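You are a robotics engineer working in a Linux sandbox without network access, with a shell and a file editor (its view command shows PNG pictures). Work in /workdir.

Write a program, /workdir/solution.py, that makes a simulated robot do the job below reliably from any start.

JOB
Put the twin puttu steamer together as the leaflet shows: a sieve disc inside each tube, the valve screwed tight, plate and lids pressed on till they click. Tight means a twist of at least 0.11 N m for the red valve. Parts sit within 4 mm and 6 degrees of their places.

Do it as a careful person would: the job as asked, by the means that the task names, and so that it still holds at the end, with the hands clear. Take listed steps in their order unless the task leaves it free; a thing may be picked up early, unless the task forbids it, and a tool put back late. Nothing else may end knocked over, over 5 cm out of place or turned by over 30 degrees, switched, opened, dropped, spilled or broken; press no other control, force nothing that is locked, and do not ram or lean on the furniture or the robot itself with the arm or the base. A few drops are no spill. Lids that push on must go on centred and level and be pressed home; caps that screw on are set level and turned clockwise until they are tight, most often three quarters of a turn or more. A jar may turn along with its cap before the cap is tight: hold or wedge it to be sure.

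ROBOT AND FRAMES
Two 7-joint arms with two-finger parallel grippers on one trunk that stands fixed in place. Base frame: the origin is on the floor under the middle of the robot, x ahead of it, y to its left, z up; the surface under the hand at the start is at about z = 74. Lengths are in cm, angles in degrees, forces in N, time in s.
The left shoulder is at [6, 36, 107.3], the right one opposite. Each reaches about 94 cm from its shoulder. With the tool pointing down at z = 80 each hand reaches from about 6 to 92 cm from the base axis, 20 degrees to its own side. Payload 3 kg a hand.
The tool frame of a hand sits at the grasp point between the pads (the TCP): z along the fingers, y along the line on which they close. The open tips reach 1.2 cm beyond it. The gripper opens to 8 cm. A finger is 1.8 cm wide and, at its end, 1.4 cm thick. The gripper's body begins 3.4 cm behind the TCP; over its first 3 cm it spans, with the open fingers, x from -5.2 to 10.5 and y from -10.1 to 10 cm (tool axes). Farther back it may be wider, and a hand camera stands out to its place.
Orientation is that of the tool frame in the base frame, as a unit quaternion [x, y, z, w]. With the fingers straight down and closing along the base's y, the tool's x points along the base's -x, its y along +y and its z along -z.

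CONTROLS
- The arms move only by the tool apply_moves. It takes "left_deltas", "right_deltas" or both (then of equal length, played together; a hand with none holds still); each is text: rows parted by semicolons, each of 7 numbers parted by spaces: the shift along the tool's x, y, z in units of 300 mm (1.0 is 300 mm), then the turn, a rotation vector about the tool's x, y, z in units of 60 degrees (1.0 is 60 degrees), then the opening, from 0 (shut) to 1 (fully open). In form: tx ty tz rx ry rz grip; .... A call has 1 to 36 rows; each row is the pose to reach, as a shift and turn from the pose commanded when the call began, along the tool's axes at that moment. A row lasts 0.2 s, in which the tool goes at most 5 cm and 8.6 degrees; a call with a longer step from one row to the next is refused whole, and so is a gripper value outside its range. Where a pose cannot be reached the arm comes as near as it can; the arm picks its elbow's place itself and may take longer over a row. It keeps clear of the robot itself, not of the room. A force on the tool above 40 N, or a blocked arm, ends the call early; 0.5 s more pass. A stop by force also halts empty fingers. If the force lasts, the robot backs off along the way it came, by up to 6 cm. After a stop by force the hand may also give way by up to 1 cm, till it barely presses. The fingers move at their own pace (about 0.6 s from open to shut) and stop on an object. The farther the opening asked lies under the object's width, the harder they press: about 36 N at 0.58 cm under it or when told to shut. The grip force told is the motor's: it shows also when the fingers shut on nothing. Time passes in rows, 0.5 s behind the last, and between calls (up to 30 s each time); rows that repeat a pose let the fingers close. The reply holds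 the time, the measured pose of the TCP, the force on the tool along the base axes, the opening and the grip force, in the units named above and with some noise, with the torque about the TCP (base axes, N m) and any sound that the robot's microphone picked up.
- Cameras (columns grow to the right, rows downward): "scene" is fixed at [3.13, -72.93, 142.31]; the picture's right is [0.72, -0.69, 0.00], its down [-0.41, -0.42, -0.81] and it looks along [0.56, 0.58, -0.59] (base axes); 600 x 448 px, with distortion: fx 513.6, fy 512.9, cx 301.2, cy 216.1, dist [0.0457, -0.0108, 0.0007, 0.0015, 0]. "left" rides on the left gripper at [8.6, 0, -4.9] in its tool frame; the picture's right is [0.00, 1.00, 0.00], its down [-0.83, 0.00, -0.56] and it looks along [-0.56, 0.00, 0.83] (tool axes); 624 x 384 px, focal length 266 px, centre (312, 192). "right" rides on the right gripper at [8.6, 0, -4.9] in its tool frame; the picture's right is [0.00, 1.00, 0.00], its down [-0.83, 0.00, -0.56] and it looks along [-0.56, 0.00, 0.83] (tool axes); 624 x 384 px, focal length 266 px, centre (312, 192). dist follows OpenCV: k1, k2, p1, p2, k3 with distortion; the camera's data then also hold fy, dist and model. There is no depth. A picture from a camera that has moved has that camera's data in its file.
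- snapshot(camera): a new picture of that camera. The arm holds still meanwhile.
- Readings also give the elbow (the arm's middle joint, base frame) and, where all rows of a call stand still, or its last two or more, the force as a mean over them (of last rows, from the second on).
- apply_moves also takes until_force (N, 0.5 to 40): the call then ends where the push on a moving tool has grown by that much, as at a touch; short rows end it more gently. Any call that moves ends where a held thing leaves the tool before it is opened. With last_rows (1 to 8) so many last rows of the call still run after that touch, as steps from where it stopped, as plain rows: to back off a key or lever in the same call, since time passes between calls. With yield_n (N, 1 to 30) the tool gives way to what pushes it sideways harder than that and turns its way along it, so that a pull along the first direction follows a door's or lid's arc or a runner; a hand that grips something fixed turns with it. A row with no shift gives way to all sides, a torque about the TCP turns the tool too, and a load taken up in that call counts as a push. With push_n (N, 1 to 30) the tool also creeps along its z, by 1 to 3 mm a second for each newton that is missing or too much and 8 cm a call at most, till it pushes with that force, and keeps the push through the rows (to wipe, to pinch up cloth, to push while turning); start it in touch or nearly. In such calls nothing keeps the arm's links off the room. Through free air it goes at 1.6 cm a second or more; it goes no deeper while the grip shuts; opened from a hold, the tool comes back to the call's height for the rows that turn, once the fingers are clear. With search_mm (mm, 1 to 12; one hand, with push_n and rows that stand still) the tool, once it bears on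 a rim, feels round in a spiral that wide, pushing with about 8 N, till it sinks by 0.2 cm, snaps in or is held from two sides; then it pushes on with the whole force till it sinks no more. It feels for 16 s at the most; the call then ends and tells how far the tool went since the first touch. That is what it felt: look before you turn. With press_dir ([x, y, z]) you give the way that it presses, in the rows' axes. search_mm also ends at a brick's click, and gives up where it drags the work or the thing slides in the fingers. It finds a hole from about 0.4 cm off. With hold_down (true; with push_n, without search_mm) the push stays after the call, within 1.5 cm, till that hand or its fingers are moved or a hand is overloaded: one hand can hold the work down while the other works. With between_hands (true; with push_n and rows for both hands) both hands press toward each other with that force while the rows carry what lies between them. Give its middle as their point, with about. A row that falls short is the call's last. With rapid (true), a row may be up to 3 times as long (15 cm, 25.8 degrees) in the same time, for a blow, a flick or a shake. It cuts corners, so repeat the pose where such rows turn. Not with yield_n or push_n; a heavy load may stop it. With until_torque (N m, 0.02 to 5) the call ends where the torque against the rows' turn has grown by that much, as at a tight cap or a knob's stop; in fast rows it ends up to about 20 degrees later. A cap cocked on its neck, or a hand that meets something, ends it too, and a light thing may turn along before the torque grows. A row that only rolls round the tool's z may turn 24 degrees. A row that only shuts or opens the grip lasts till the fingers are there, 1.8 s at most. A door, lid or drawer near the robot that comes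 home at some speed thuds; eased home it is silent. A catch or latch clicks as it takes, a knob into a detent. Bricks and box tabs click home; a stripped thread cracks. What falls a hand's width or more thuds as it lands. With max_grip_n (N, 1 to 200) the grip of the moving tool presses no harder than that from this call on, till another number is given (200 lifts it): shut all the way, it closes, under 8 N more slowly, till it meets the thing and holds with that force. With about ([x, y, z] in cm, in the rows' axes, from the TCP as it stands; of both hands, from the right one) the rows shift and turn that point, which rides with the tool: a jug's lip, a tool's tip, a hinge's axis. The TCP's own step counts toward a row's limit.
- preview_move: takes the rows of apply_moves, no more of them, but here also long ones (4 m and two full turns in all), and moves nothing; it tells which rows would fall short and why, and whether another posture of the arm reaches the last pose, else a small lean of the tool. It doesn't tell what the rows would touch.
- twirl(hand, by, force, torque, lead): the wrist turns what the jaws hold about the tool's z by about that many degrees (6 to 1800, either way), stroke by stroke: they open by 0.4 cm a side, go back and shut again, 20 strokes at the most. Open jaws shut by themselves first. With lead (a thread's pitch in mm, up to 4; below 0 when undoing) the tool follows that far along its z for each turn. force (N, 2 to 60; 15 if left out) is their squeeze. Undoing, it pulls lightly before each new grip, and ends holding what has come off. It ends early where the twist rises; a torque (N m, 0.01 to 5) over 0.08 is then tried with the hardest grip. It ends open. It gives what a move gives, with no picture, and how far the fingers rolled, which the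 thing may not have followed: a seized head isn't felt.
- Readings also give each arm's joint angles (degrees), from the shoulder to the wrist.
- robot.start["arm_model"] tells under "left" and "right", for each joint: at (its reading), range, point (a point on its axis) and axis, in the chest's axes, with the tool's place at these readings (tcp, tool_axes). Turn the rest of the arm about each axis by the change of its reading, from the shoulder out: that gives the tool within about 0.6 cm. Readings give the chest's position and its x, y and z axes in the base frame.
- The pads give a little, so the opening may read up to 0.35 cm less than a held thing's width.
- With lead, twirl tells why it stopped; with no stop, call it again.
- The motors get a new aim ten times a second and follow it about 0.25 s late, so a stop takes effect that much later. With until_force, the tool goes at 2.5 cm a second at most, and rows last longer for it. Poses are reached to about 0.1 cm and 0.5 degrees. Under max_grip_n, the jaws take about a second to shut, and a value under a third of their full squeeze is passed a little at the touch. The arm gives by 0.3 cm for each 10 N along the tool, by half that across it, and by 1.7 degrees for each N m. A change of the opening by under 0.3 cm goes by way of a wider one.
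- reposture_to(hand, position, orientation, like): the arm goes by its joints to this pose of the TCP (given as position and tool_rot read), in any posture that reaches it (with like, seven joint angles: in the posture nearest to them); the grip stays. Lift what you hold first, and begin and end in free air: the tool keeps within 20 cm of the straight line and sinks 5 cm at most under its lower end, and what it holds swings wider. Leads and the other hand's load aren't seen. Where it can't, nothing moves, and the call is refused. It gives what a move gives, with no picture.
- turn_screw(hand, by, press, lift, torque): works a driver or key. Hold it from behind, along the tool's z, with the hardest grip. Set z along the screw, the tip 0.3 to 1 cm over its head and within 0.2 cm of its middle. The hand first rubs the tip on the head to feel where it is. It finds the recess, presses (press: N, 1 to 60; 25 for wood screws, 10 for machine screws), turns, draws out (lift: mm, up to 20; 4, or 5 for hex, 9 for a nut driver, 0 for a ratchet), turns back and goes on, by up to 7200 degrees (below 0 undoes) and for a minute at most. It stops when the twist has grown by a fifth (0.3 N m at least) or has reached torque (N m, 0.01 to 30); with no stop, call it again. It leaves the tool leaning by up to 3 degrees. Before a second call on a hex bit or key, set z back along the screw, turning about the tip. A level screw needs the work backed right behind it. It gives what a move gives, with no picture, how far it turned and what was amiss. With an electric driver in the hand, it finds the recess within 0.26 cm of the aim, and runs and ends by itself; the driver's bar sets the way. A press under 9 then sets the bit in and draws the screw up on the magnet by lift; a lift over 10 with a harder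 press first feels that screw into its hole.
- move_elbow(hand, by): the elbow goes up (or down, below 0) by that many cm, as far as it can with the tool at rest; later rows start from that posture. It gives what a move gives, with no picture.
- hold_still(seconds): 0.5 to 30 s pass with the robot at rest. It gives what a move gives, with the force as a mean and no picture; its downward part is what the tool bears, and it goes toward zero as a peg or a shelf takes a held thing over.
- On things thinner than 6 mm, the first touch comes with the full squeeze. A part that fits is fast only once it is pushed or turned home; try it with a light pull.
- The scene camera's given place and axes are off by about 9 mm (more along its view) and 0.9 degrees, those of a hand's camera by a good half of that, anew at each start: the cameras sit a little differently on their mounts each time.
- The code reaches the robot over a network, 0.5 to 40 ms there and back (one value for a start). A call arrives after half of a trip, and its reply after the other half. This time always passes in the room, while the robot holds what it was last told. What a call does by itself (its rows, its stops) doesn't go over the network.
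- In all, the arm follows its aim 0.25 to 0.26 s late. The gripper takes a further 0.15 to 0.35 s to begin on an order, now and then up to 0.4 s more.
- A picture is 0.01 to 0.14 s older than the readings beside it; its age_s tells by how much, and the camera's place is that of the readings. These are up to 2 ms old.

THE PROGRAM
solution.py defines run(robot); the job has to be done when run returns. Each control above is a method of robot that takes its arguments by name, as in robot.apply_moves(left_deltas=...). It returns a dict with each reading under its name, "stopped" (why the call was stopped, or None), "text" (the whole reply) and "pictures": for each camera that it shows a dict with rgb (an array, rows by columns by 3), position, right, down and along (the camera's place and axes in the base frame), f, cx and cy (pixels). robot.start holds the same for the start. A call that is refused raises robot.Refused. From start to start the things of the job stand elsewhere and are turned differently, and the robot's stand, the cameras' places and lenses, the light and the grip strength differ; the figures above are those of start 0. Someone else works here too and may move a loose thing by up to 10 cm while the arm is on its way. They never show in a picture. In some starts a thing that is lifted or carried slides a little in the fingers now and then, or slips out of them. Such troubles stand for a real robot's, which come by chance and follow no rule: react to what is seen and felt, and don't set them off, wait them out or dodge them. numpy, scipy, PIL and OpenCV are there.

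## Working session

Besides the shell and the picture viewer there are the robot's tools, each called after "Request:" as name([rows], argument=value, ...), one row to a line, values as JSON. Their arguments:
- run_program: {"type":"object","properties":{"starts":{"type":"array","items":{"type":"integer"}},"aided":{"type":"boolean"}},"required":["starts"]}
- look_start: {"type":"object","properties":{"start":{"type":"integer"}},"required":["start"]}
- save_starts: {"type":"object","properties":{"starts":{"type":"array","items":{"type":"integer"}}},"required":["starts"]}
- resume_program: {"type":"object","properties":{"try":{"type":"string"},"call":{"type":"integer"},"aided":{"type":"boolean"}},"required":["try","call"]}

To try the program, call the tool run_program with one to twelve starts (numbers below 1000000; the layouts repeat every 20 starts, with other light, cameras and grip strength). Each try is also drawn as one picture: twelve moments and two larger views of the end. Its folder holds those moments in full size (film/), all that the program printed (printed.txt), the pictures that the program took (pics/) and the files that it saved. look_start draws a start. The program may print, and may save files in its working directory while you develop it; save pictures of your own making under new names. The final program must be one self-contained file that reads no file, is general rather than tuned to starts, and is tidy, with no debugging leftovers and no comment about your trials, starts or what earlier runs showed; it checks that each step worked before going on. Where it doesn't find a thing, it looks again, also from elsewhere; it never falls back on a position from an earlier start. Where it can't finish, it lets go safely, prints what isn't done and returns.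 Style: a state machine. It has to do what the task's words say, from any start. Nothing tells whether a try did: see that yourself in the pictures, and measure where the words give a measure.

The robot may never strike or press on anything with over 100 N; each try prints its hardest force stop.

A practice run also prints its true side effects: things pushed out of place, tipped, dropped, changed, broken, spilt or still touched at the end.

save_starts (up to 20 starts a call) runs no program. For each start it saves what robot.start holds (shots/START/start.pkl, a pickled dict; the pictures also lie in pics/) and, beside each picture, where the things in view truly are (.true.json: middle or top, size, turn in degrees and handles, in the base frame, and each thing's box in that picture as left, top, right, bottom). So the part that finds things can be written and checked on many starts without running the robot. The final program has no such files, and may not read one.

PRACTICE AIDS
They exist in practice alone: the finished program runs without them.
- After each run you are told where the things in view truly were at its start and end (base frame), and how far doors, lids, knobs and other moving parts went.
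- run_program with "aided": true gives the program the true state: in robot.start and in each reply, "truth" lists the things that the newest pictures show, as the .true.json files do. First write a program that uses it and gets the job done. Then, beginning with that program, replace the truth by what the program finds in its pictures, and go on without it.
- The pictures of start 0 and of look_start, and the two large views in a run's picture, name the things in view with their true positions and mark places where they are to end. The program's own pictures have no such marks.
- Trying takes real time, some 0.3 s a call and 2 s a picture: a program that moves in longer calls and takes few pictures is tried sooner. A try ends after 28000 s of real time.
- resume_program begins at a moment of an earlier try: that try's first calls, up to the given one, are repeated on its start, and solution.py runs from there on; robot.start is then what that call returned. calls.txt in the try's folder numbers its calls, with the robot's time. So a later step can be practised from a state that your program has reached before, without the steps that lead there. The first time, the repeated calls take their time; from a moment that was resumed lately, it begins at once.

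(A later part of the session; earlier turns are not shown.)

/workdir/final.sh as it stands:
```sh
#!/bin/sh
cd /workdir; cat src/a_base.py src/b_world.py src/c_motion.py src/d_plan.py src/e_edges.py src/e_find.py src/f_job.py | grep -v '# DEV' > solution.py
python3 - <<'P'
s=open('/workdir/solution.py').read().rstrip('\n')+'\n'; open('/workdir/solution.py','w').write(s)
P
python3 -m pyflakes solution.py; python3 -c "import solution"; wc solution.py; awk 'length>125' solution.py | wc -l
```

```bash
cd /workdir && ./final.sh; sed -n 1,620p solution.py
```

```text
 1805 10332 87951 solution.py
3
"""Assemble the twin puttu steamer with two arms and their hand cameras.

Lengths are in cm, angles in degrees, forces in N and torques in N m.  A pose is a
4 x 4 matrix.  A part's own frame has its origin in the middle of its foot, z up.
"""
import itertools
import math
from collections import Counter, namedtuple
from contextlib import suppress
from dataclasses import dataclass

import cv2
import numpy as np
from scipy.spatial.transform import Rotation

# ------------------------------------------------------------------ frames

UP = np.array([0.0, 0.0, 1.0])
DOWN = np.diag([-1.0, 1.0, -1.0, 1.0])


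def pose(at=(0, 0, 0), yaw=0.0, lean=0.0, roll=0.0):
    """The pose at a point, turned about z (yaw), then about its own x (roll) and y (lean)."""
    (cz, cy, cx), (sz, sy, sx) = (f(np.radians([yaw, lean, roll])) for f in (np.cos, np.sin))
    return np.array([[cz * cy - sz * sx * sy, -sz * cx, cz * sy + sz * sx * cy, at[0]],
                     [sz * cy + cz * sx * sy, cz * cx, sz * sy - cz * sx * cy, at[1]],
                     [-cx * sy, sx, cx * cy, at[2]],
                     [0.0, 0.0, 0.0, 1.0]])


def angles(frame):
    """Yaw, lean and roll of a pose."""
    return np.degrees([math.atan2(-frame[0, 1], frame[1, 1]),
                       math.atan2(-frame[2, 0], frame[2, 2]),
                       math.asin(np.clip(frame[2, 1], -1, 1))])


def inverse(frame):
    return np.linalg.inv(frame)


def carry(frame, points):
    """Points given in a frame, expressed in that frame's parent."""
    return np.asarray(points, float) @ frame[:3, :3].T + frame[:3, 3]


def shifted(frame, by):
    moved = frame.copy()
    moved[:3, 3] += by
    return moved


def raised(frame, by):
    return shifted(frame, by * UP)


def at_height(frame, height):
    return raised(frame, height - frame[2, 3])


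def ring(radius, count):
    """Points spread evenly round a level circle."""
    turns = np.linspace(0, 2 * math.pi, count, endpoint=False)
    return radius * np.column_stack([np.cos(turns), np.sin(turns), 0 * turns])


def turn_vector(frame):
    return Rotation.from_matrix(frame[:3, :3]).as_rotvec(degrees=True)


def gap(one, other):
    """Distance and angle between two poses."""
    step = inverse(one) @ other
    return np.linalg.norm(step[:3, 3]), np.linalg.norm(turn_vector(step))


def apart(one, other):
    """Distance between two poses, seen from above."""
    return math.hypot(*(one[:2, 3] - other[:2, 3]))


def nearest(points, others):
    return np.linalg.norm(points[:, None] - others[None], axis=2).min()


def tilt(frame):
    return math.degrees(math.acos(np.clip(frame[2, 2], -1, 1)))


def unit(vector):
    return vector / (np.linalg.norm(vector, axis=-1, keepdims=True) + 1e-9)


def wrap(angle, middle=0.0):
    return (angle - middle + 180) % 360 - 180 + middle


# ------------------------------------------------------------------ the steamer's parts

TABLE = 74.0
SOCKETS = ((3.825, 0.0), (-3.825, 0.0))
NIPPLE = (0.0, -5.8)
HANDLE = namedtuple('Handle', 'middle half_width height')(11.0, 2.4, 6.7)

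Solid = namedtuple('Solid', 'radius low high bore at', defaults=(-1.0, (0.0, 0.0)))

# A way for a part to lie after a fall: how it leans, by how much it is turned to set it on its way up,
# where it may be held for that (height on its axis, yaw from across it) and the openings (as in Kind).
Fall = namedtuple('Fall', 'lean turn holds width opening')


@dataclass(frozen=True)
class Kind:
    """What the leaflet's parts measure, and how each is held and seated."""
    name: str
    count: int
    solids: tuple
    holds: tuple = ()        # (x, y, z, yaw) of the grasp point in the part's frame
    width: tuple = (0, 0)    # the opening reads between these when the part is held
    opening: float = 8.0     # to reach round the part
    release: float = 8.0     # to let go of it in its seat
    seat: float = 0.0        # its foot when it is home, over the pot's foot
    entry: float = 0.0       # its foot over the seat where it may first touch
    slack: float = 0.5       # it has gone in if it stops no higher than this over the seat
    presses: tuple = ()      # the forces that are tried till it clicks
    pegged: bool = False     # whether it goes over a close-fitting peg
    falls: tuple = ()
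    round: bool = True

    @property
    def radius(self):
        return max(solid.radius + math.hypot(*solid.at) for solid in self.solids)

    @property
    def height(self):
        return max((solid.high for solid in self.solids), default=0.0)


POT = Kind('pot', 1, (Solid(9.0, 1.0, 7.0, 8.0), Solid(8.2, 7.0, 9.5, 7.5),
                      *(Solid(2.9, 5.4, 6.4, at=(x, 0.0)) for x in (-9.9, 9.9))), round=False)
GASKET = Kind('gasket', 1, (Solid(8.2, 1.2, 1.45, 7.0), Solid(7.2, 0.0, 1.45, 7.0)),
              holds=((0, 7.58, 1.6, 0), (0, -7.58, 1.6, 0)), width=(0.8, 1.5),
              opening=3.6, release=2.8, seat=8.3, entry=1.2, slack=1.15)
PLATE = Kind('plate', 1, (Solid(8.2, 1.2, 1.5), Solid(6.9, 0.0, 1.2), Solid(0.35, 1.5, 2.7, at=NIPPLE),
                          *(Solid(3.05, 1.5, 3.6, 2.95, at) for at in SOCKETS)),
             holds=tuple((x, y, 3.0, yaw + skew) for x, y in SOCKETS for yaw in (0, 180) for skew in (0, -20, 20)),
             width=(5.7, 6.3), seat=8.6, entry=1.2, slack=0.95, presses=(25.0, 33.0), round=False)
VALVE = Kind('valve', 1, (Solid(1.25, 0.65, 2.6), Solid(0.8, 0.0, 0.65)),
             holds=((0, 0, 1.9, 0),), width=(2.1, 2.75), opening=5.5, release=3.6,
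             seat=10.5, entry=1.0, slack=0.45, pegged=True,
             falls=(Fall(90, 70, ((1.7, 0), (1.3, 90)), (2.1, 2.8), 5.5),
                    Fall(180, 60, ((1.7, 0),), (2.1, 2.8), 5.5)))
SIEVE = Kind('sieve', 2, (Solid(2.2, 0.0, 0.35), Solid(0.8, 0.35, 3.5)),
             holds=((0, 0, 3.1, 0),), width=(1.2, 1.7), opening=5.0, release=2.2,
             seat=10.1, entry=2.1, slack=0.4, pegged=True,
             falls=(Fall(113, 68, ((2.5, 0), (1.5, 90)), (1.2, 4.6), 6.0),))
TUBE = Kind('tube', 2, (Solid(2.55, 0.0, 13.5, 2.45), Solid(2.75, 6.1, 10.55, 2.45)),
            holds=((0, 0, 11.8, 0),), width=(4.9, 5.65), release=7.0, seat=10.1, entry=3.6, slack=1.0,
            falls=(Fall(90, 90, ((11.8, 0), (8.3, 0), (3.0, 0)), (4.7, 5.65), 8.0),
                   Fall(180, 90, ((1.7, 0),), (4.7, 5.65), 8.0)))
LID = Kind('lid', 2, (Solid(2.85, 0.0, 1.15), Solid(1.0, 1.85, 3.0)),
           holds=((0, 0, 2.7, 0),), width=(1.7, 2.15), opening=5.5, release=4.0,
           seat=22.7, entry=0.9, slack=0.45, presses=(6.0, 8.0),
           falls=(Fall(131, 74, ((0.55, 0),), (5.2, 6.0), 8.0), Fall(180, 49, ((0.55, 0),), (5.2, 6.0), 8.0)))
LEAFLET = Kind('leaflet', 1, (), round=False)
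ORDER = (GASKET, PLATE, VALVE, SIEVE, TUBE, LID)


class Part:
    def __init__(self, kind, frame):
        self.kind = kind
        self.pose = frame
        self.slot = None       # its place in the steamer once it is fitted
        self.perched = False   # whether it rests on some other thing

    @property
    def middle(self):
        return carry(self.pose, self.kind.height / 2 * UP)

    @property
    def fall(self):
        """The way it lies, or None if it is the right way up."""
        return next((fall for fall in self.kind.falls if abs(fall.lean - tilt(self.pose)) < 23), None)

    def outline(self):
        """Points round the part, in its own frame."""
        return np.vstack([ring(solid.radius, 12) + (*solid.at, z)
                          for solid in self.kind.solids for z in (solid.low, solid.high)])

    def columns(self):
        """Upright cylinders (x, y, radius, top) that cover the part."""
        slant = math.sin(math.radians(tilt(self.pose)))
        found = []
        for solid in self.kind.solids:
            steps = 2 + int(slant * (solid.high - solid.low) / 2)
            axis = carry(self.pose, [(*solid.at, z) for z in np.linspace(solid.high, solid.low, steps)])
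            for x, y, z in axis[:1] if tilt(self.pose) < 6 else axis:
                found.append((x, y, solid.radius, z + solid.radius * slant))
        return found


def resting(kind, lean=0.0, yaw=0.0, at=(0, 0, TABLE)):
    """The pose of a part that leans like this on a surface, with its middle over a point of it."""
    part = Part(kind, pose(lean=lean))
    lowest = carry(part.pose, part.outline())[:, 2].min()
    return pose(at, yaw) @ shifted(part.pose, (-part.middle[0], 0, -lowest))


class Leaflet(Part):
    """The standing card: its pose is the middle of its front edge, x pointing into it."""
    HALF_WIDTH, HEIGHT, SLOPE = 21.0, 26.5, math.radians(30)

    def __init__(self, frame):
        super().__init__(LEAFLET, frame)

    def distance(self, points):
        x, y, z = carry(inverse(self.pose), points).T
        face = z * math.sin(self.SLOPE) - x * math.cos(self.SLOPE)
        return np.maximum.reduce([face, -x, np.abs(y) - self.HALF_WIDTH, z - self.HEIGHT])


class Obstacles:
    """Things as columns standing on the table, so that going straight up is always safe."""

    def __init__(self, parts, leaflet=None):
        self.columns = np.array([column for part in parts for column in part.columns()], float).reshape(-1, 4)
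        self.leaflet = leaflet

    def distance(self, points):
        x, y, radius, top = self.columns.T
        side = np.hypot(points[:, :1] - x, points[:, 1:2] - y) - radius
        above = points[:, 2:] - top
        both = np.where((side > 0) & (above > 0), np.hypot(side, above), np.maximum(side, above))
        nearest = both.min(axis=1, initial=99.0)
        return np.minimum(nearest, self.leaflet.distance(points)) if self.leaflet else nearest


class World:
    """Where everything was last seen."""

    def __init__(self):
        self.pot = None
        self.leaflet = None
        self.parts = []

    def things(self, without=()):
        return [part for part in [self.pot] + self.parts if part and part not in without]

    def obstacles(self, without=()):
        return Obstacles(self.things(without), self.leaflet)

    def loose(self, kind=None):
        return [part for part in self.parts if part.slot is None and kind in (None, part.kind)]

    def missing(self, kind):
        return kind.count - sum(part.kind is kind for part in self.parts)

    def fitted(self, kind, slot=None):
        return next((part for part in self.steamer() if part.kind is kind and slot in (None, part.slot)), None)

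    def steamer(self):
        return self.things(self.loose())

    def open_slots(self, kind):
        """Where a part of this kind is still wanted; the plate's two ways round are its slots."""
        if kind is PLATE:
            return [] if self.fitted(PLATE) else [0, 1]
        return [slot for slot in range(kind.count) if not self.fitted(kind, slot)]

    def next_kind(self):
        return next((kind for kind in ORDER if self.open_slots(kind)), None)

    def sits(self, part, slot):
        """Whether a part is in this seat, level and right down."""
        seat, points = self.seat(part.kind, slot), part.outline()
        rise = (carry(part.pose, points) - carry(seat, points))[:, 2].max()
        angle = tilt(part.pose) if part.kind.round else gap(part.pose, seat)[1]
        return apart(part.pose, seat) < 0.45 and rise < 0.5 and angle < 5

    def seat(self, kind, slot):
        """The pose that a part has when it is home."""
        if kind in (GASKET, PLATE):
            return self.pot.pose @ pose((0, 0, kind.seat), 180 * slot)
        if kind is LID:
            return self.fitted(TUBE, slot).pose @ pose((0, 0, LID.seat - TUBE.seat))
        at = NIPPLE if kind is VALVE else SOCKETS[slot]
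        return self.fitted(PLATE).pose @ pose((*at, kind.seat - PLATE.seat))


# ------------------------------------------------------------------ the robot

FULL_OPENING = 8.0
TIP = 1.2
CAMERA_MOUNT = np.array([8.6, 0.0, -4.9])
CAMERA_ALONG = np.array([-0.562, 0.0, 0.827])


def box_points(low, high, spacing):
    """Points on the faces of a box."""
    axes = [np.linspace(a, b, 1 + math.ceil((b - a) / spacing)) for a, b in zip(low, high)]
    grid = np.array(list(itertools.product(*axes)))
    return grid[(np.isclose(grid, low) | np.isclose(grid, high)).any(axis=1)]


HAND = np.vstack([box_points((-2.2, -10.2, -11.5), (2.2, 10.2, -3.4), 2.0),     # body
                  box_points((-5.2, -1.8, -9.2), (-2.2, 1.8, -5.2), 2.0),       # box on its back
                  box_points((6.8, -1.9, -9.6), (11.2, 1.9, -4.9), 2.0),        # camera
                  box_points((2.2, -0.6, -11.0), (6.8, 0.6, -8.0), 2.5),        # camera's stalk
                  box_points((-4.2, -4.2, -30.0), (4.2, 4.2, -11.5), 4.2)])     # wrist
LINK_RADIUS = 6.5
PARKING = np.array([42.0, 46.0, TABLE + 32])     # of the left hand
MOST_FAILURES = 3                                # at one pose


def finger_boxes(opening):
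    """Lowest and highest corners of the boxes that make up both fingers, in the tool's frame."""
    boxes = []
    for inner, outer, back, front in ((0.0, 1.4, -0.9, TIP), (0.5, 2.0, -2.0, -0.9), (1.0, 2.6, -3.4, -2.0)):
        near, far = opening / 2 + inner, opening / 2 + outer
        boxes += [((-0.9, near, back), (0.9, far, front)), ((-0.9, -far, back), (0.9, -near, front))]
    return boxes


def finger_points(opening):
    return np.array([corner for box in finger_boxes(opening) for corner in itertools.product(*zip(*box))])


class Mishap(Exception):
    """Something did not go as planned."""


class OutOfReach(Mishap):
    """The arm has come only near a pose."""


class Link:
    """The calls to the robot, with its latest readings."""

    def __init__(self, robot):
        self.robot = robot
        self.readings = dict(robot.start)
        self.clicks = 0      # how many latches have been heard to take, less those heard to let go

    def call(self, name, **arguments):
        try:
            reply = getattr(self.robot, name)(**arguments)
        except self.robot.Refused as refusal:
            raise Mishap(f'{name} was refused: {refusal}') from refusal
        self.readings.update(reply)
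        heard = str(reply.get('heard'))
        self.clicks += heard.count('snap') - heard.count('pop')
        return reply


# links are points along the forearm; wrists are where its end may be if the arm picks some other posture.
Posture = namedtuple('Posture', 'strain links wrists')


class Arm:
    UPPER_ARM, FOREARM, CRANK = 32.66, 39.28, math.radians(12.1)
    HUB, OFFSET = 20.7, 8.8      # the wrist's place behind the TCP and off the tool's axis
    FORK = 6.5                   # the forearm reaches the wrist from this far to one side
    ROW_SHIFT, ROW_TURN, ROWS = 30.0, 60.0, 36

    def __init__(self, link, name):
        self.link, self.name = link, name
        self.side = 1 if name == 'left' else -1
        model = link.readings['arm_model'][name]
        self.shoulder = np.array(link.readings['chest position']) + model['point'][0]
        self.twist_range = sorted(self.side * limit for limit in model['range'][6])
        self.parking = pose(PARKING * (1, self.side, 1)) @ DOWN
        self.rest = list(self.joints)
        self.opening = FULL_OPENING
        self.load = None     # the held part
        self.hold = None     # its pose in the tool's frame
        self.span = None     # its width between the fingers
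        self.taken = None    # the tool's pose when it took the part
        self.aim = self.pose
        self.shunned = []    # aims that came to nothing

    def reading(self, what):
        return self.link.readings[f'{self.name}_{what}']

    @property
    def pose(self):
        frame = pose(self.reading('position'))
        frame[:3, :3] = Rotation.from_quat(self.reading('tool_rot')).as_matrix()
        return frame

    @property
    def joints(self):
        return self.reading('joint angles')

    @property
    def width(self):
        return self.reading('gripper_width')

    def held(self):
        """The held part where it is now."""
        return Part(self.load.kind, self.pose @ self.hold)

    def bearing(self, frame):
        x, y = frame[:2, 3] - self.shoulder[:2]
        return math.degrees(math.atan2(y, x))

    def heading(self, frame):
        """Yaw, lean and roll of a tool pose, with the yaw in the turn that the wrist allows."""
        yaw, lean, roll = angles(frame @ DOWN)
        return np.array([wrap(yaw, self.bearing(frame) + np.mean(self.twist_range)), lean, roll])

    def posture(self, frame):
        """The easiest way for the arm to stand at a tool pose: the elbow up, the wrist off its limits."""
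        low, high = self.twist_range
        twist = np.tile(np.arange(low + 12, high - 12, 1.0), 2)
        back = -frame[:3, 2]
        across = np.outer(np.cos(np.radians(twist)), frame[:3, 0]) + np.outer(np.sin(np.radians(twist)), frame[:3, 1])
        wrist = frame[:3, 3] + self.HUB * back + self.OFFSET * across
        reach = np.linalg.norm(self.shoulder - wrist, axis=1)
        inward = (self.shoulder - wrist) / reach[:, None]
        corner = np.arccos(np.clip((self.FOREARM ** 2 + reach ** 2 - self.UPPER_ARM ** 2)
                                   / (2 * self.FOREARM * reach), -1, 1))
        along, sideways = inward @ back, (inward * across).sum(axis=1)
        ratio = np.cos(corner + self.CRANK) / np.hypot(along, sideways)
        bend = np.arctan2(sideways, along) + np.repeat([1, -1], len(twist) // 2) * np.arccos(np.clip(ratio, -1, 1))
        forearm = np.outer(np.cos(bend), back) + np.sin(bend)[:, None] * across
        outward = unit(forearm - (forearm * inward).sum(axis=1)[:, None] * inward)
        swivel = np.degrees(np.arccos(np.clip(outward[:, 2] / np.sqrt(1 - inward[:, 2] ** 2), -1, 1)))
        roll = np.degrees(np.arccos(np.clip((np.cross(outward, inward) * np.cross(back, across)).sum(axis=1), -1, 1)))
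        bend = wrap(np.degrees(bend), 73)
        strain = (swivel / 12 + (roll / 70) ** 2 + np.abs(twist) / 120
                  + np.maximum(0, 40 - np.minimum(twist - low, high - twist)) / 15
                  + np.maximum(0, reach - 66) / 2 + np.maximum(0, 28 - reach) / 2)
        strain[(np.abs(ratio) > 1) | (reach > 70.8) | (reach < 23.5) | (bend < -22) | (bend > 168)
               | (roll > 140) | (swivel > 50)] = math.inf
        best = np.argmin(strain if strain.min() < math.inf else reach)
        elbow = wrist[best] + self.FOREARM * (math.cos(corner[best]) * inward[best] + math.sin(corner[best]) * outward[best])
        links, fork, possible = np.linspace(wrist[best], elbow, 6), self.FORK * np.cross(across, back), strain < math.inf
        return Posture(strain[best], np.vstack([links, links[:3] + fork[best]]),
                       np.vstack([wrist[possible], (wrist + fork)[possible]]))

    def rows(self, start, frames, openings):
        rows = []
        for frame, opening in zip(frames, itertools.chain(openings, itertools.repeat(self.opening))):
            step = inverse(start) @ frame
            row = [*step[:3, 3] / self.ROW_SHIFT, *turn_vector(step) / self.ROW_TURN, opening / FULL_OPENING]
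            rows.append(' '.join(f'{value:.5f}' for value in row))
        return {f'{self.name}_deltas': '; '.join(rows)}

    def play(self, frames, rest=1, openings=(), **options):
        """Go through poses, one to a row.  Returns why the robot stopped early, or None."""
        start, frames = self.pose, list(frames) + [frames[-1]] * rest
        self.aim = frames[-1]
        while frames:
            count = 1
            while count < min(len(frames), self.ROWS) and gap(start, frames[count])[1] < 172:
                count += 1
            stopped = self.link.call('apply_moves', **self.rows(start, frames[:count], openings), **options)['stopped']
            if self.load and self.width < self.span - 0.7:
                lost, self.load = self.load, None
                raise Mishap(f'the {lost.kind.name} slipped out of the fingers')
            if stopped:
                return stopped
            start, frames = frames[count - 1], frames[count:]
        return None

    def line(self, start, goal, speed, turn=8.0):
        """Poses from one to another that gather and lose speed gently."""
        first, last = self.heading(start), self.heading(goal)
        need = max(np.linalg.norm(goal[:3, 3] - start[:3, 3]) / speed, np.linalg.norm(last - first) / turn)
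        count = math.ceil(need) + 2 if need > 0.4 else 1
        steps = np.array([min(k + 1, count - k, 3) for k in range(count)])
        return [pose(start[:3, 3] + share * (goal[:3, 3] - start[:3, 3]), *(first + share * (last - first))) @ DOWN
                for share in steps.cumsum() / steps.sum()]

    def glide(self, goal, speed=2.0):
        self.follow(self.line(self.pose, goal, speed))

    def follow(self, frames):
        """Go through free air to the last of these poses."""
        stopped = self.play(frames)
        distance, angle = gap(self.pose, frames[-1])
        if stopped:
            self.shunned += [frames[-1]] * MOST_FAILURES
            raise Mishap(f'the {self.name} hand was {stopped}')
        if distance > 2.0 or angle > 5.0:
            raise OutOfReach(f'the {self.name} hand did not reach its goal')

    def settle(self, goal):
        """Work off what is left of a move."""
        for _ in range(2):
            distance, angle = gap(self.pose, goal)
            if distance > 0.15 or angle > 0.6:
                self.glide(goal, 1.0)

    def lower(self, goal, force, step):
        """Go down over a pose and to it, until something pushes back.  Returns whether it did."""
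        depth = self.pose[2, 3] - goal[2, 3]
        heights = np.linspace(depth, 0, 1 + max(1, math.ceil(depth / step)))[1:]
        return bool(self.play([raised(goal, height) for height in heights], until_force=force))

    def descend(self, goal, force=4.0):
        """Come down to a pose beside or round a thing, feeling for anything in the way."""
        self.glide(raised(goal, 2.8))
        if not self.lower(goal, force, 0.4):
            self.settle(goal)
        elif self.pose[2, 3] > goal[2, 3] + 0.4:
            raise Mishap(f'the {self.name} fingers met something on their way down')

    def press(self, force):
        """Press on what the tool bears on, up to this force in all."""
        self.lower(raised(self.pose, -2.1), max(force - self.reading('contact_force')[2], 2.0), 0.062)

    def feel_round(self, middle):
        """Bear lightly on a peg and circle over it, wider and wider.  Returns whether the tool has sunk."""
        top = self.pose[2, 3]
        for radius in (0.09, 0.17, 0.25, 0.33):
            level = at_height(middle, self.pose[2, 3])
            self.play([shifted(level, point) for point in ring(radius, round(90 * radius) + 1)] + [level],
                      rest=2, push_n=2, press_dir=(-level[2, :3]).tolist())
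            if self.pose[2, 3] < top - 0.2:
                return True
        return False

    def take(self, part):
        self.load, self.hold, self.span, self.taken = part, inverse(self.pose) @ part.pose, self.width, self.pose

    def grip(self, opening):
        self.opening = opening
        self.play([self.pose], rest=2)

    def shut_on(self, name, least, most):
        """Shut the fingers, in small steps over the widths where they should meet the thing."""
        steps = np.arange(most + 0.2, least - 0.5, -0.4)
        self.opening = 0.0
        self.play([self.pose] * len(steps), rest=2, openings=steps)
        if not least < self.width < most:
            raise Mishap(f'the fingers shut to {self.width} cm on the {name}')

    def room(self, frame, obstacles, opening=None):
        """Least distance of the hand and forearm, and of the fingers, from the things about."""
        hand = carry(frame, HAND)
        fingers = carry(frame, finger_points(self.opening if opening is None else opening))
        links = self.posture(frame).links
        return (min(obstacles.distance(hand).min(), hand[:, 2].min() - TABLE,
                    obstacles.distance(links).min() - LINK_RADIUS, links[:, 2].min() - TABLE - LINK_RADIUS),
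                obstacles.distance(fingers).min())

    def clear_height(self, frame, obstacles):
        """The least height, at this place and turn, at which the hand clears all, and its load even if it swings."""
        low, high = TABLE, TABLE + 42
        while high - low > 0.5:
            trial = at_height(frame, (low + high) / 2)
            room = min(self.room(trial, obstacles))
            if self.load:
                outline = carry(self.hold, self.load.outline())
                load, swing = carry(trial, outline), 0.35 * np.abs(outline[:, :1]) * UP
                room = min(room, obstacles.distance(load - swing).min() + 0.7, load[:, 2].min() - TABLE + 0.7)
            low, high = (low, trial[2, 3]) if room > 2.5 else (trial[2, 3], high)
        return high

    def steeper(self, frame):
        """The pose with no more lean than the wrist can keep while it turns."""
        yaw, lean, roll = self.heading(frame)
        return pose(frame[:3, 3], yaw, np.clip(lean, -36, 30), roll) @ DOWN

    def travel(self, goal, obstacles):
        """Go over the things in the way: an empty hand at one height, a load slowly and as low as it can."""
        start = self.pose
        speed, ramp = (1.6, 2.0) if self.load else (4.6, 0.0)
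        way, level = [start], at_height(goal, start[2, 3])
        for station in (self.steeper(start), self.steeper(level), level):
            way += self.line(way[-1], station, speed) if max(gap(way[-1], station)) > 0.01 else []
        needs = np.array([self.clear_height(frame, obstacles) for frame in way])
        needs[[0, -1]] = np.maximum(needs[[0, -1]], (start[2, 3], goal[2, 3]))
        rows = np.arange(len(way))
        heights = (needs - ramp * np.maximum(0, np.abs(rows[:, None] - rows) - 2)).max(axis=1)
        way = [at_height(frame, height) for frame, height in zip(way, heights)]
        self.follow(self.line(start, way[0], speed) + way[1:] + self.line(way[-1], goal, speed))


# ------------------------------------------------------------------ planning

LEANS = (0, 12, -12, 24, -24, 36, -36)
SPINS = range(0, 360, 15)
LOOK_HEIGHT = 9.0

# pick is the part's pose, turned about its axis to suit the grasp (the tool's pose in that frame).  place is
# where it is to go: in the frame of its seat in that slot or, without a slot, in the base frame.
Transfer = namedtuple('Transfer', 'cost arm part pick grasp slot place')
Target = namedtuple('Target', 'slot places cost', defaults=(0.0,))
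Tightening = namedtuple('Tightening', 'cost turner holder wedge')


def crowds(arm, frame, links):
    """Whether the hand or the forearm would come near the other arm where that is parked."""
    parked = np.linspace(arm.shoulder[:2], arm.parking[:2, 3], 8) * (1, -1)
    return nearest(carry(frame, HAND)[:, :2], parked) < 14.5 or nearest(links[:, :2], parked) < 12 + LINK_RADIUS


def strain(arm, frame, above=0.0):
    """What a tool pose costs the arm, if it must also get this far above it; infinite beyond its limits."""
    posture = arm.posture(frame)
    failures = sum(apart(frame, aim) < 5 and gap(frame, aim)[1] < 20 for aim in arm.shunned)
    if posture.strain == math.inf or failures >= MOST_FAILURES or crowds(arm, frame, posture.links):
        return math.inf
    return max(posture.strain, arm.posture(raised(frame, above)).strain) + 1.5 * failures


def pose_cost(arm, frame, opening, obstacles, own, above):
    """Strain plus the risk of touching; own holds what the fingers, but not the hand, may come near."""
    points = carry(frame, HAND)
    cost = strain(arm, frame, above) if points[:, 2].min() > TABLE + 1.0 else math.inf
    if cost == math.inf:
        return cost
    hand, fingers = arm.room(frame, obstacles, opening)
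    if hand < 1.0 or fingers < 0.4 or own.distance(points).min() < 0.4:
        return math.inf
    return cost + max(0, 3.5 - hand) + max(0, 1.5 - fingers)
python3.13: No module named pyflakes
```

Request:
run_program(starts=[106,107,108,109,110,111])

```text
start 106: the program ran to its end; ended at 496 s after 246 calls; force stops 0; side effects: none; picture: runs/032_start106/film.png
truly, at the start (base frame, cm): puttu pot middle [69.2, -7.4, 78.7], turned -98.0 degrees; orange gasket middle [77.4, -33.4, 74.8], turned -88.0 degrees; sieve disc middle [65.8, 23.0, 75.8], turned -34.0 degrees; puttu tube middle [53.0, -17.9, 80.7], turned -154.0 degrees; sieve disc middle [74.0, 11.0, 75.8], turned -91.0 degrees; puttu tube middle [77.2, -49.1, 80.7], turned -89.0 degrees; socket plate middle [45.9, 4.9, 75.8], turned -119.0 degrees; red valve middle [64.6, 10.6, 75.3], turned 46.0 degrees; tube lid middle [35.8, -37.7, 75.5], turned 74.0 degrees; tube lid middle [60.8, -28.2, 75.5], turned 78.0 degrees
truly, at the end (base frame, cm): puttu pot middle [68.9, -7.8, 78.7], turned -101.0 degrees; orange gasket middle [69.0, -7.8, 83.0], turned -8.0 degrees; puttu tube middle [68.1, -11.6, 90.9], turned -150.0 degrees; puttu tube middle [69.6, -4.1, 90.9], turned -15.0 degrees; socket plate middle [68.9, -7.8, 84.4], turned -101.0 degrees; red valve middle [63.3, -6.7, 85.5], turned 38.0 degrees; tube lid middle [69.6, -4.1, 98.3], turned -163.0 degrees; tube lid middle [68.1, -11.6, 98.3], turned 82.0 degrees
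The steamer is put together.

start 107: the program ran to its end; ended at 517 s after 249 calls; force stops 0; side effects: none; picture: runs/032_start107/film.png
truly, at the start (base frame, cm): puttu pot middle [53.6, 2.6, 78.7], turned -17.0 degrees; orange gasket middle [73.6, -21.4, 74.8], turned -87.0 degrees; sieve disc middle [72.4, 1.9, 75.8], turned -138.0 degrees; puttu tube middle [71.7, -35.1, 80.7], turned -72.0 degrees; sieve disc middle [71.1, 30.0, 75.8], turned -27.0 degrees; puttu tube middle [57.8, -31.3, 80.7], turned 107.0 degrees; socket plate middle [85.8, 37.1, 75.8], turned -16.0 degrees; red valve middle [47.5, 18.6, 75.3], turned -105.0 degrees; tube lid middle [47.2, -37.7, 75.5], turned 113.0 degrees; tube lid middle [50.8, -16.6, 75.5], turned 11.0 degrees; leaflet middle [90.0, 0.8, 87.3], turned -87.0 degrees
truly, at the end (base frame, cm): puttu pot middle [53.7, 2.6, 78.7], turned -18.0 degrees; orange gasket middle [53.7, 2.6, 83.0], turned -46.0 degrees; puttu tube middle [57.3, 1.5, 90.9], turned -83.0 degrees; puttu tube middle [50.2, 3.8, 90.9], turned 148.0 degrees; socket plate middle [53.7, 2.6, 84.4], turned 162.0 degrees; red valve middle [55.6, 8.1, 85.5], turned -73.0 degrees; tube lid middle [50.2, 3.8, 98.3], turned 155.0 degrees; tube lid middle [57.3, 1.5, 98.3], turned -8.0 degrees
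The steamer is put together.

start 108: the program ran to its end; ended at 508 s after 254 calls; force stops 0; side effects: none; picture: runs/032_start108/film.png
truly, at the start (base frame, cm): puttu pot middle [60.8, -6.7, 78.7], turned -16.0 degrees; orange gasket middle [80.0, -28.7, 74.8], turned -89.0 degrees; sieve disc middle [79.7, 25.6, 75.8], turned 63.0 degrees; puttu tube middle [65.2, -27.1, 80.7], turned -132.0 degrees; sieve disc middle [76.9, 15.2, 75.8], turned -64.0 degrees; puttu tube middle [46.4, -27.1, 80.7], turned -12.0 degrees; socket plate middle [62.0, 15.0, 75.8], turned -90.0 degrees; red valve middle [49.8, 27.3, 75.3], turned 146.0 degrees; tube lid middle [62.6, -59.8, 75.5], turned 158.0 degrees; tube lid middle [71.6, -44.0, 75.5], turned -65.0 degrees
truly, at the end (base frame, cm): puttu pot middle [61.4, -7.2, 78.7], turned -19.0 degrees; orange gasket middle [61.5, -7.2, 83.0], turned -49.0 degrees; puttu tube middle [57.9, -5.8, 90.9], turned -167.0 degrees; puttu tube middle [65.1, -8.5, 90.9], turned -2.0 degrees; socket plate middle [61.4, -7.2, 84.4], turned -20.0 degrees; red valve middle [59.4, -12.6, 85.5], turned 109.0 degrees; tube lid middle [57.9, -5.8, 98.3], turned -148.0 degrees; tube lid middle [65.1, -8.5, 98.3], turned -40.0 degrees
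The steamer is put together.

start 109: the program ran to its end; ended at 571 s after 277 calls; force stops 0; side effects: none; picture: runs/032_start109/film.png
truly, at the start (base frame, cm): puttu pot middle [60.6, -3.9, 78.7], turned 178.0 degrees; orange gasket middle [73.0, -34.7, 74.8], turned -83.0 degrees; sieve disc middle [73.5, 38.8, 75.8], turned 158.0 degrees; puttu tube middle [40.2, -4.2, 80.7], turned 129.0 degrees; sieve disc middle [82.0, 17.5, 75.8], turned 6.0 degrees; puttu tube middle [46.5, -21.0, 80.7], turned -134.0 degrees; socket plate middle [50.4, 18.2, 75.8], turned -109.0 degrees; red valve middle [50.7, 35.8, 75.3], turned 98.0 degrees; tube lid middle [51.0, -48.2, 75.5], turned -171.0 degrees
truly, at the end (base frame, cm): puttu pot middle [60.9, -4.8, 78.7], turned 172.0 degrees; orange gasket middle [60.9, -4.9, 83.0], turned -60.0 degrees; puttu tube middle [57.2, -4.2, 90.9], turned 135.0 degrees; puttu tube middle [64.5, -5.3, 90.9], turned -98.0 degrees; socket plate middle [60.9, -4.8, 84.4], turned -9.0 degrees; red valve middle [60.0, -10.6, 85.5], turned 48.0 degrees; tube lid middle [64.5, -5.3, 98.3], turned -135.0 degrees; tube lid middle [57.2, -4.2, 98.3], turned 110.0 degrees
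The steamer is put together.

start 110: the program ran to its end; ended at 533 s after 254 calls; force stops 0; side effects: none; picture: runs/032_start110/film.png
truly, at the start (base frame, cm): puttu pot middle [59.8, 0.2, 78.7], turned -90.0 degrees; orange gasket middle [74.5, -25.2, 74.8], turned -91.0 degrees; sieve disc middle [74.5, 8.6, 75.8], turned -107.0 degrees; puttu tube middle [55.9, -18.7, 80.7], turned 114.0 degrees; sieve disc middle [84.2, 23.1, 75.8], turned -20.0 degrees; puttu tube middle [34.7, -12.7, 80.7], turned -173.0 degrees; socket plate middle [53.3, 27.5, 75.8], turned -5.0 degrees; red valve middle [35.3, 37.3, 75.3], turned 86.0 degrees; tube lid middle [37.4, -28.7, 75.5], turned -23.0 degrees; tube lid middle [49.4, -32.9, 75.5], turned 168.0 degrees
truly, at the end (base frame, cm): puttu pot middle [59.5, -0.1, 78.7], turned -92.0 degrees; orange gasket middle [59.5, -0.1, 83.0], turned -78.0 degrees; puttu tube middle [59.3, -3.9, 90.9], turned -171.0 degrees; puttu tube middle [59.7, 3.7, 90.9], turned -145.0 degrees; socket plate middle [59.5, -0.1, 84.4], turned -92.0 degrees; red valve middle [53.7, 0.1, 85.5], turned 56.0 degrees; tube lid middle [59.3, -3.9, 98.3], turned 20.0 degrees; tube lid middle [59.7, 3.7, 98.3], turned -149.0 degrees
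The steamer is put together.

start 111: the program ran to its end; ended at 890 s after 408 calls; force stops 1, the hardest at 40 N; side effects: none; picture: runs/032_start111/film.png
truly, at the start (base frame, cm): puttu pot middle [55.7, 7.7, 78.7], turned -175.0 degrees; orange gasket middle [75.1, -23.9, 74.7], turned 6.0 degrees; sieve disc middle [82.9, 21.6, 75.8], turned -94.0 degrees; puttu tube middle [63.9, -7.9, 80.7], turned -94.0 degrees; sieve disc middle [81.2, 3.3, 75.8], turned -9.0 degrees; puttu tube middle [53.3, -21.4, 80.7], turned -30.0 degrees; socket plate middle [67.8, 45.2, 75.8], turned 44.0 degrees; red valve middle [72.2, 23.5, 75.3], turned -60.0 degrees; tube lid middle [60.1, -43.2, 75.5], turned -78.0 degrees; tube lid middle [77.6, -42.3, 75.5], turned -22.0 degrees
truly, at the end (base frame, cm): puttu pot middle [55.9, 7.7, 78.7], turned -178.0 degrees; orange gasket middle [55.9, 7.7, 83.0], turned 11.0 degrees; puttu tube middle [59.7, 8.0, 90.9], turned -68.0 degrees; puttu tube middle [52.1, 7.4, 90.9], turned 3.0 degrees; socket plate middle [55.9, 7.7, 84.4], turned 3.0 degrees; red valve middle [56.2, 1.9, 85.5], turned -98.0 degrees; tube lid middle [59.7, 8.0, 98.3], turned -37.0 degrees; tube lid middle [52.1, 7.4, 98.3], turned -37.0 degrees
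release: the gasket does not sit in its place
take_stock: the left hand was stopped in row 17 (left hand): the arm was blocked; the commanded pose is now the measured one
bring: the sieve slipped out of the fingers
approach: the left hand did not reach its goal
bring: the lid slipped out of the fingers
The steamer is put together.
```

```bash
cd /workdir && ls runs/032_start111 && cat runs/032_start111/printed.txt && grep -n -i -E "block|stopped|force" runs/032_start111/calls.txt | cut -c1-260 | head -40; cat dev/calls.py
```

```text
calls.txt
film
film.png
pics
printed.txt
solution.py
release: the gasket does not sit in its place
take_stock: the left hand was stopped in row 17 (left hand): the arm was blocked; the commanded pose is now the measured one
bring: the sieve slipped out of the fingers
approach: the left hand did not reach its goal
bring: the lid slipped out of the fingers
The steamer is put together.
import pickle,sys,numpy as np
np.set_printoptions(suppress=True,linewidth=200,precision=2)
from scipy.spatial.transform import Rotation as R
L=pickle.load(open(f'/workdir/runs/{sys.argv[1]}/log.pkl','rb'))
a,b=int(sys.argv[2]),int(sys.argv[3]); J=len(sys.argv)>4
for i in range(a,min(b+1,len(L)+1)):
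    e=L[i-1]; r=e['r']; kw=e['kw']
    arm=kw.get('camera') or kw.get('hand') or ('left' if 'left_deltas' in kw else 'right')
    if e['name']=='snapshot': print(i,e['state'],'snapshot',arm); continue
    n=len(kw.get(arm+'_deltas','').split(';'))
    m=R.from_quat(r[arm+'_tool_rot']).as_matrix()@np.diag([-1,1,-1]); ang=R.from_matrix(m).as_euler('ZYX',degrees=True)
    print(i,e['state'],e['name'][:5],arm,n,{k:v for k,v in kw.items() if not k.endswith('deltas') and k not in('hand','like','position','orientation')},'t%.0f'%r['time'],r[arm+'_position'],np.round(ang),'w',r[arm+'_gripper_width'],'F',r[arm+'_contact_force'],'T',r[arm+'_torque'],r.get('heard') or '',(r.get('stopped') or '')[:200], (r[arm+'_joint angles'],r[arm+'_elbow']) if J else '')
```

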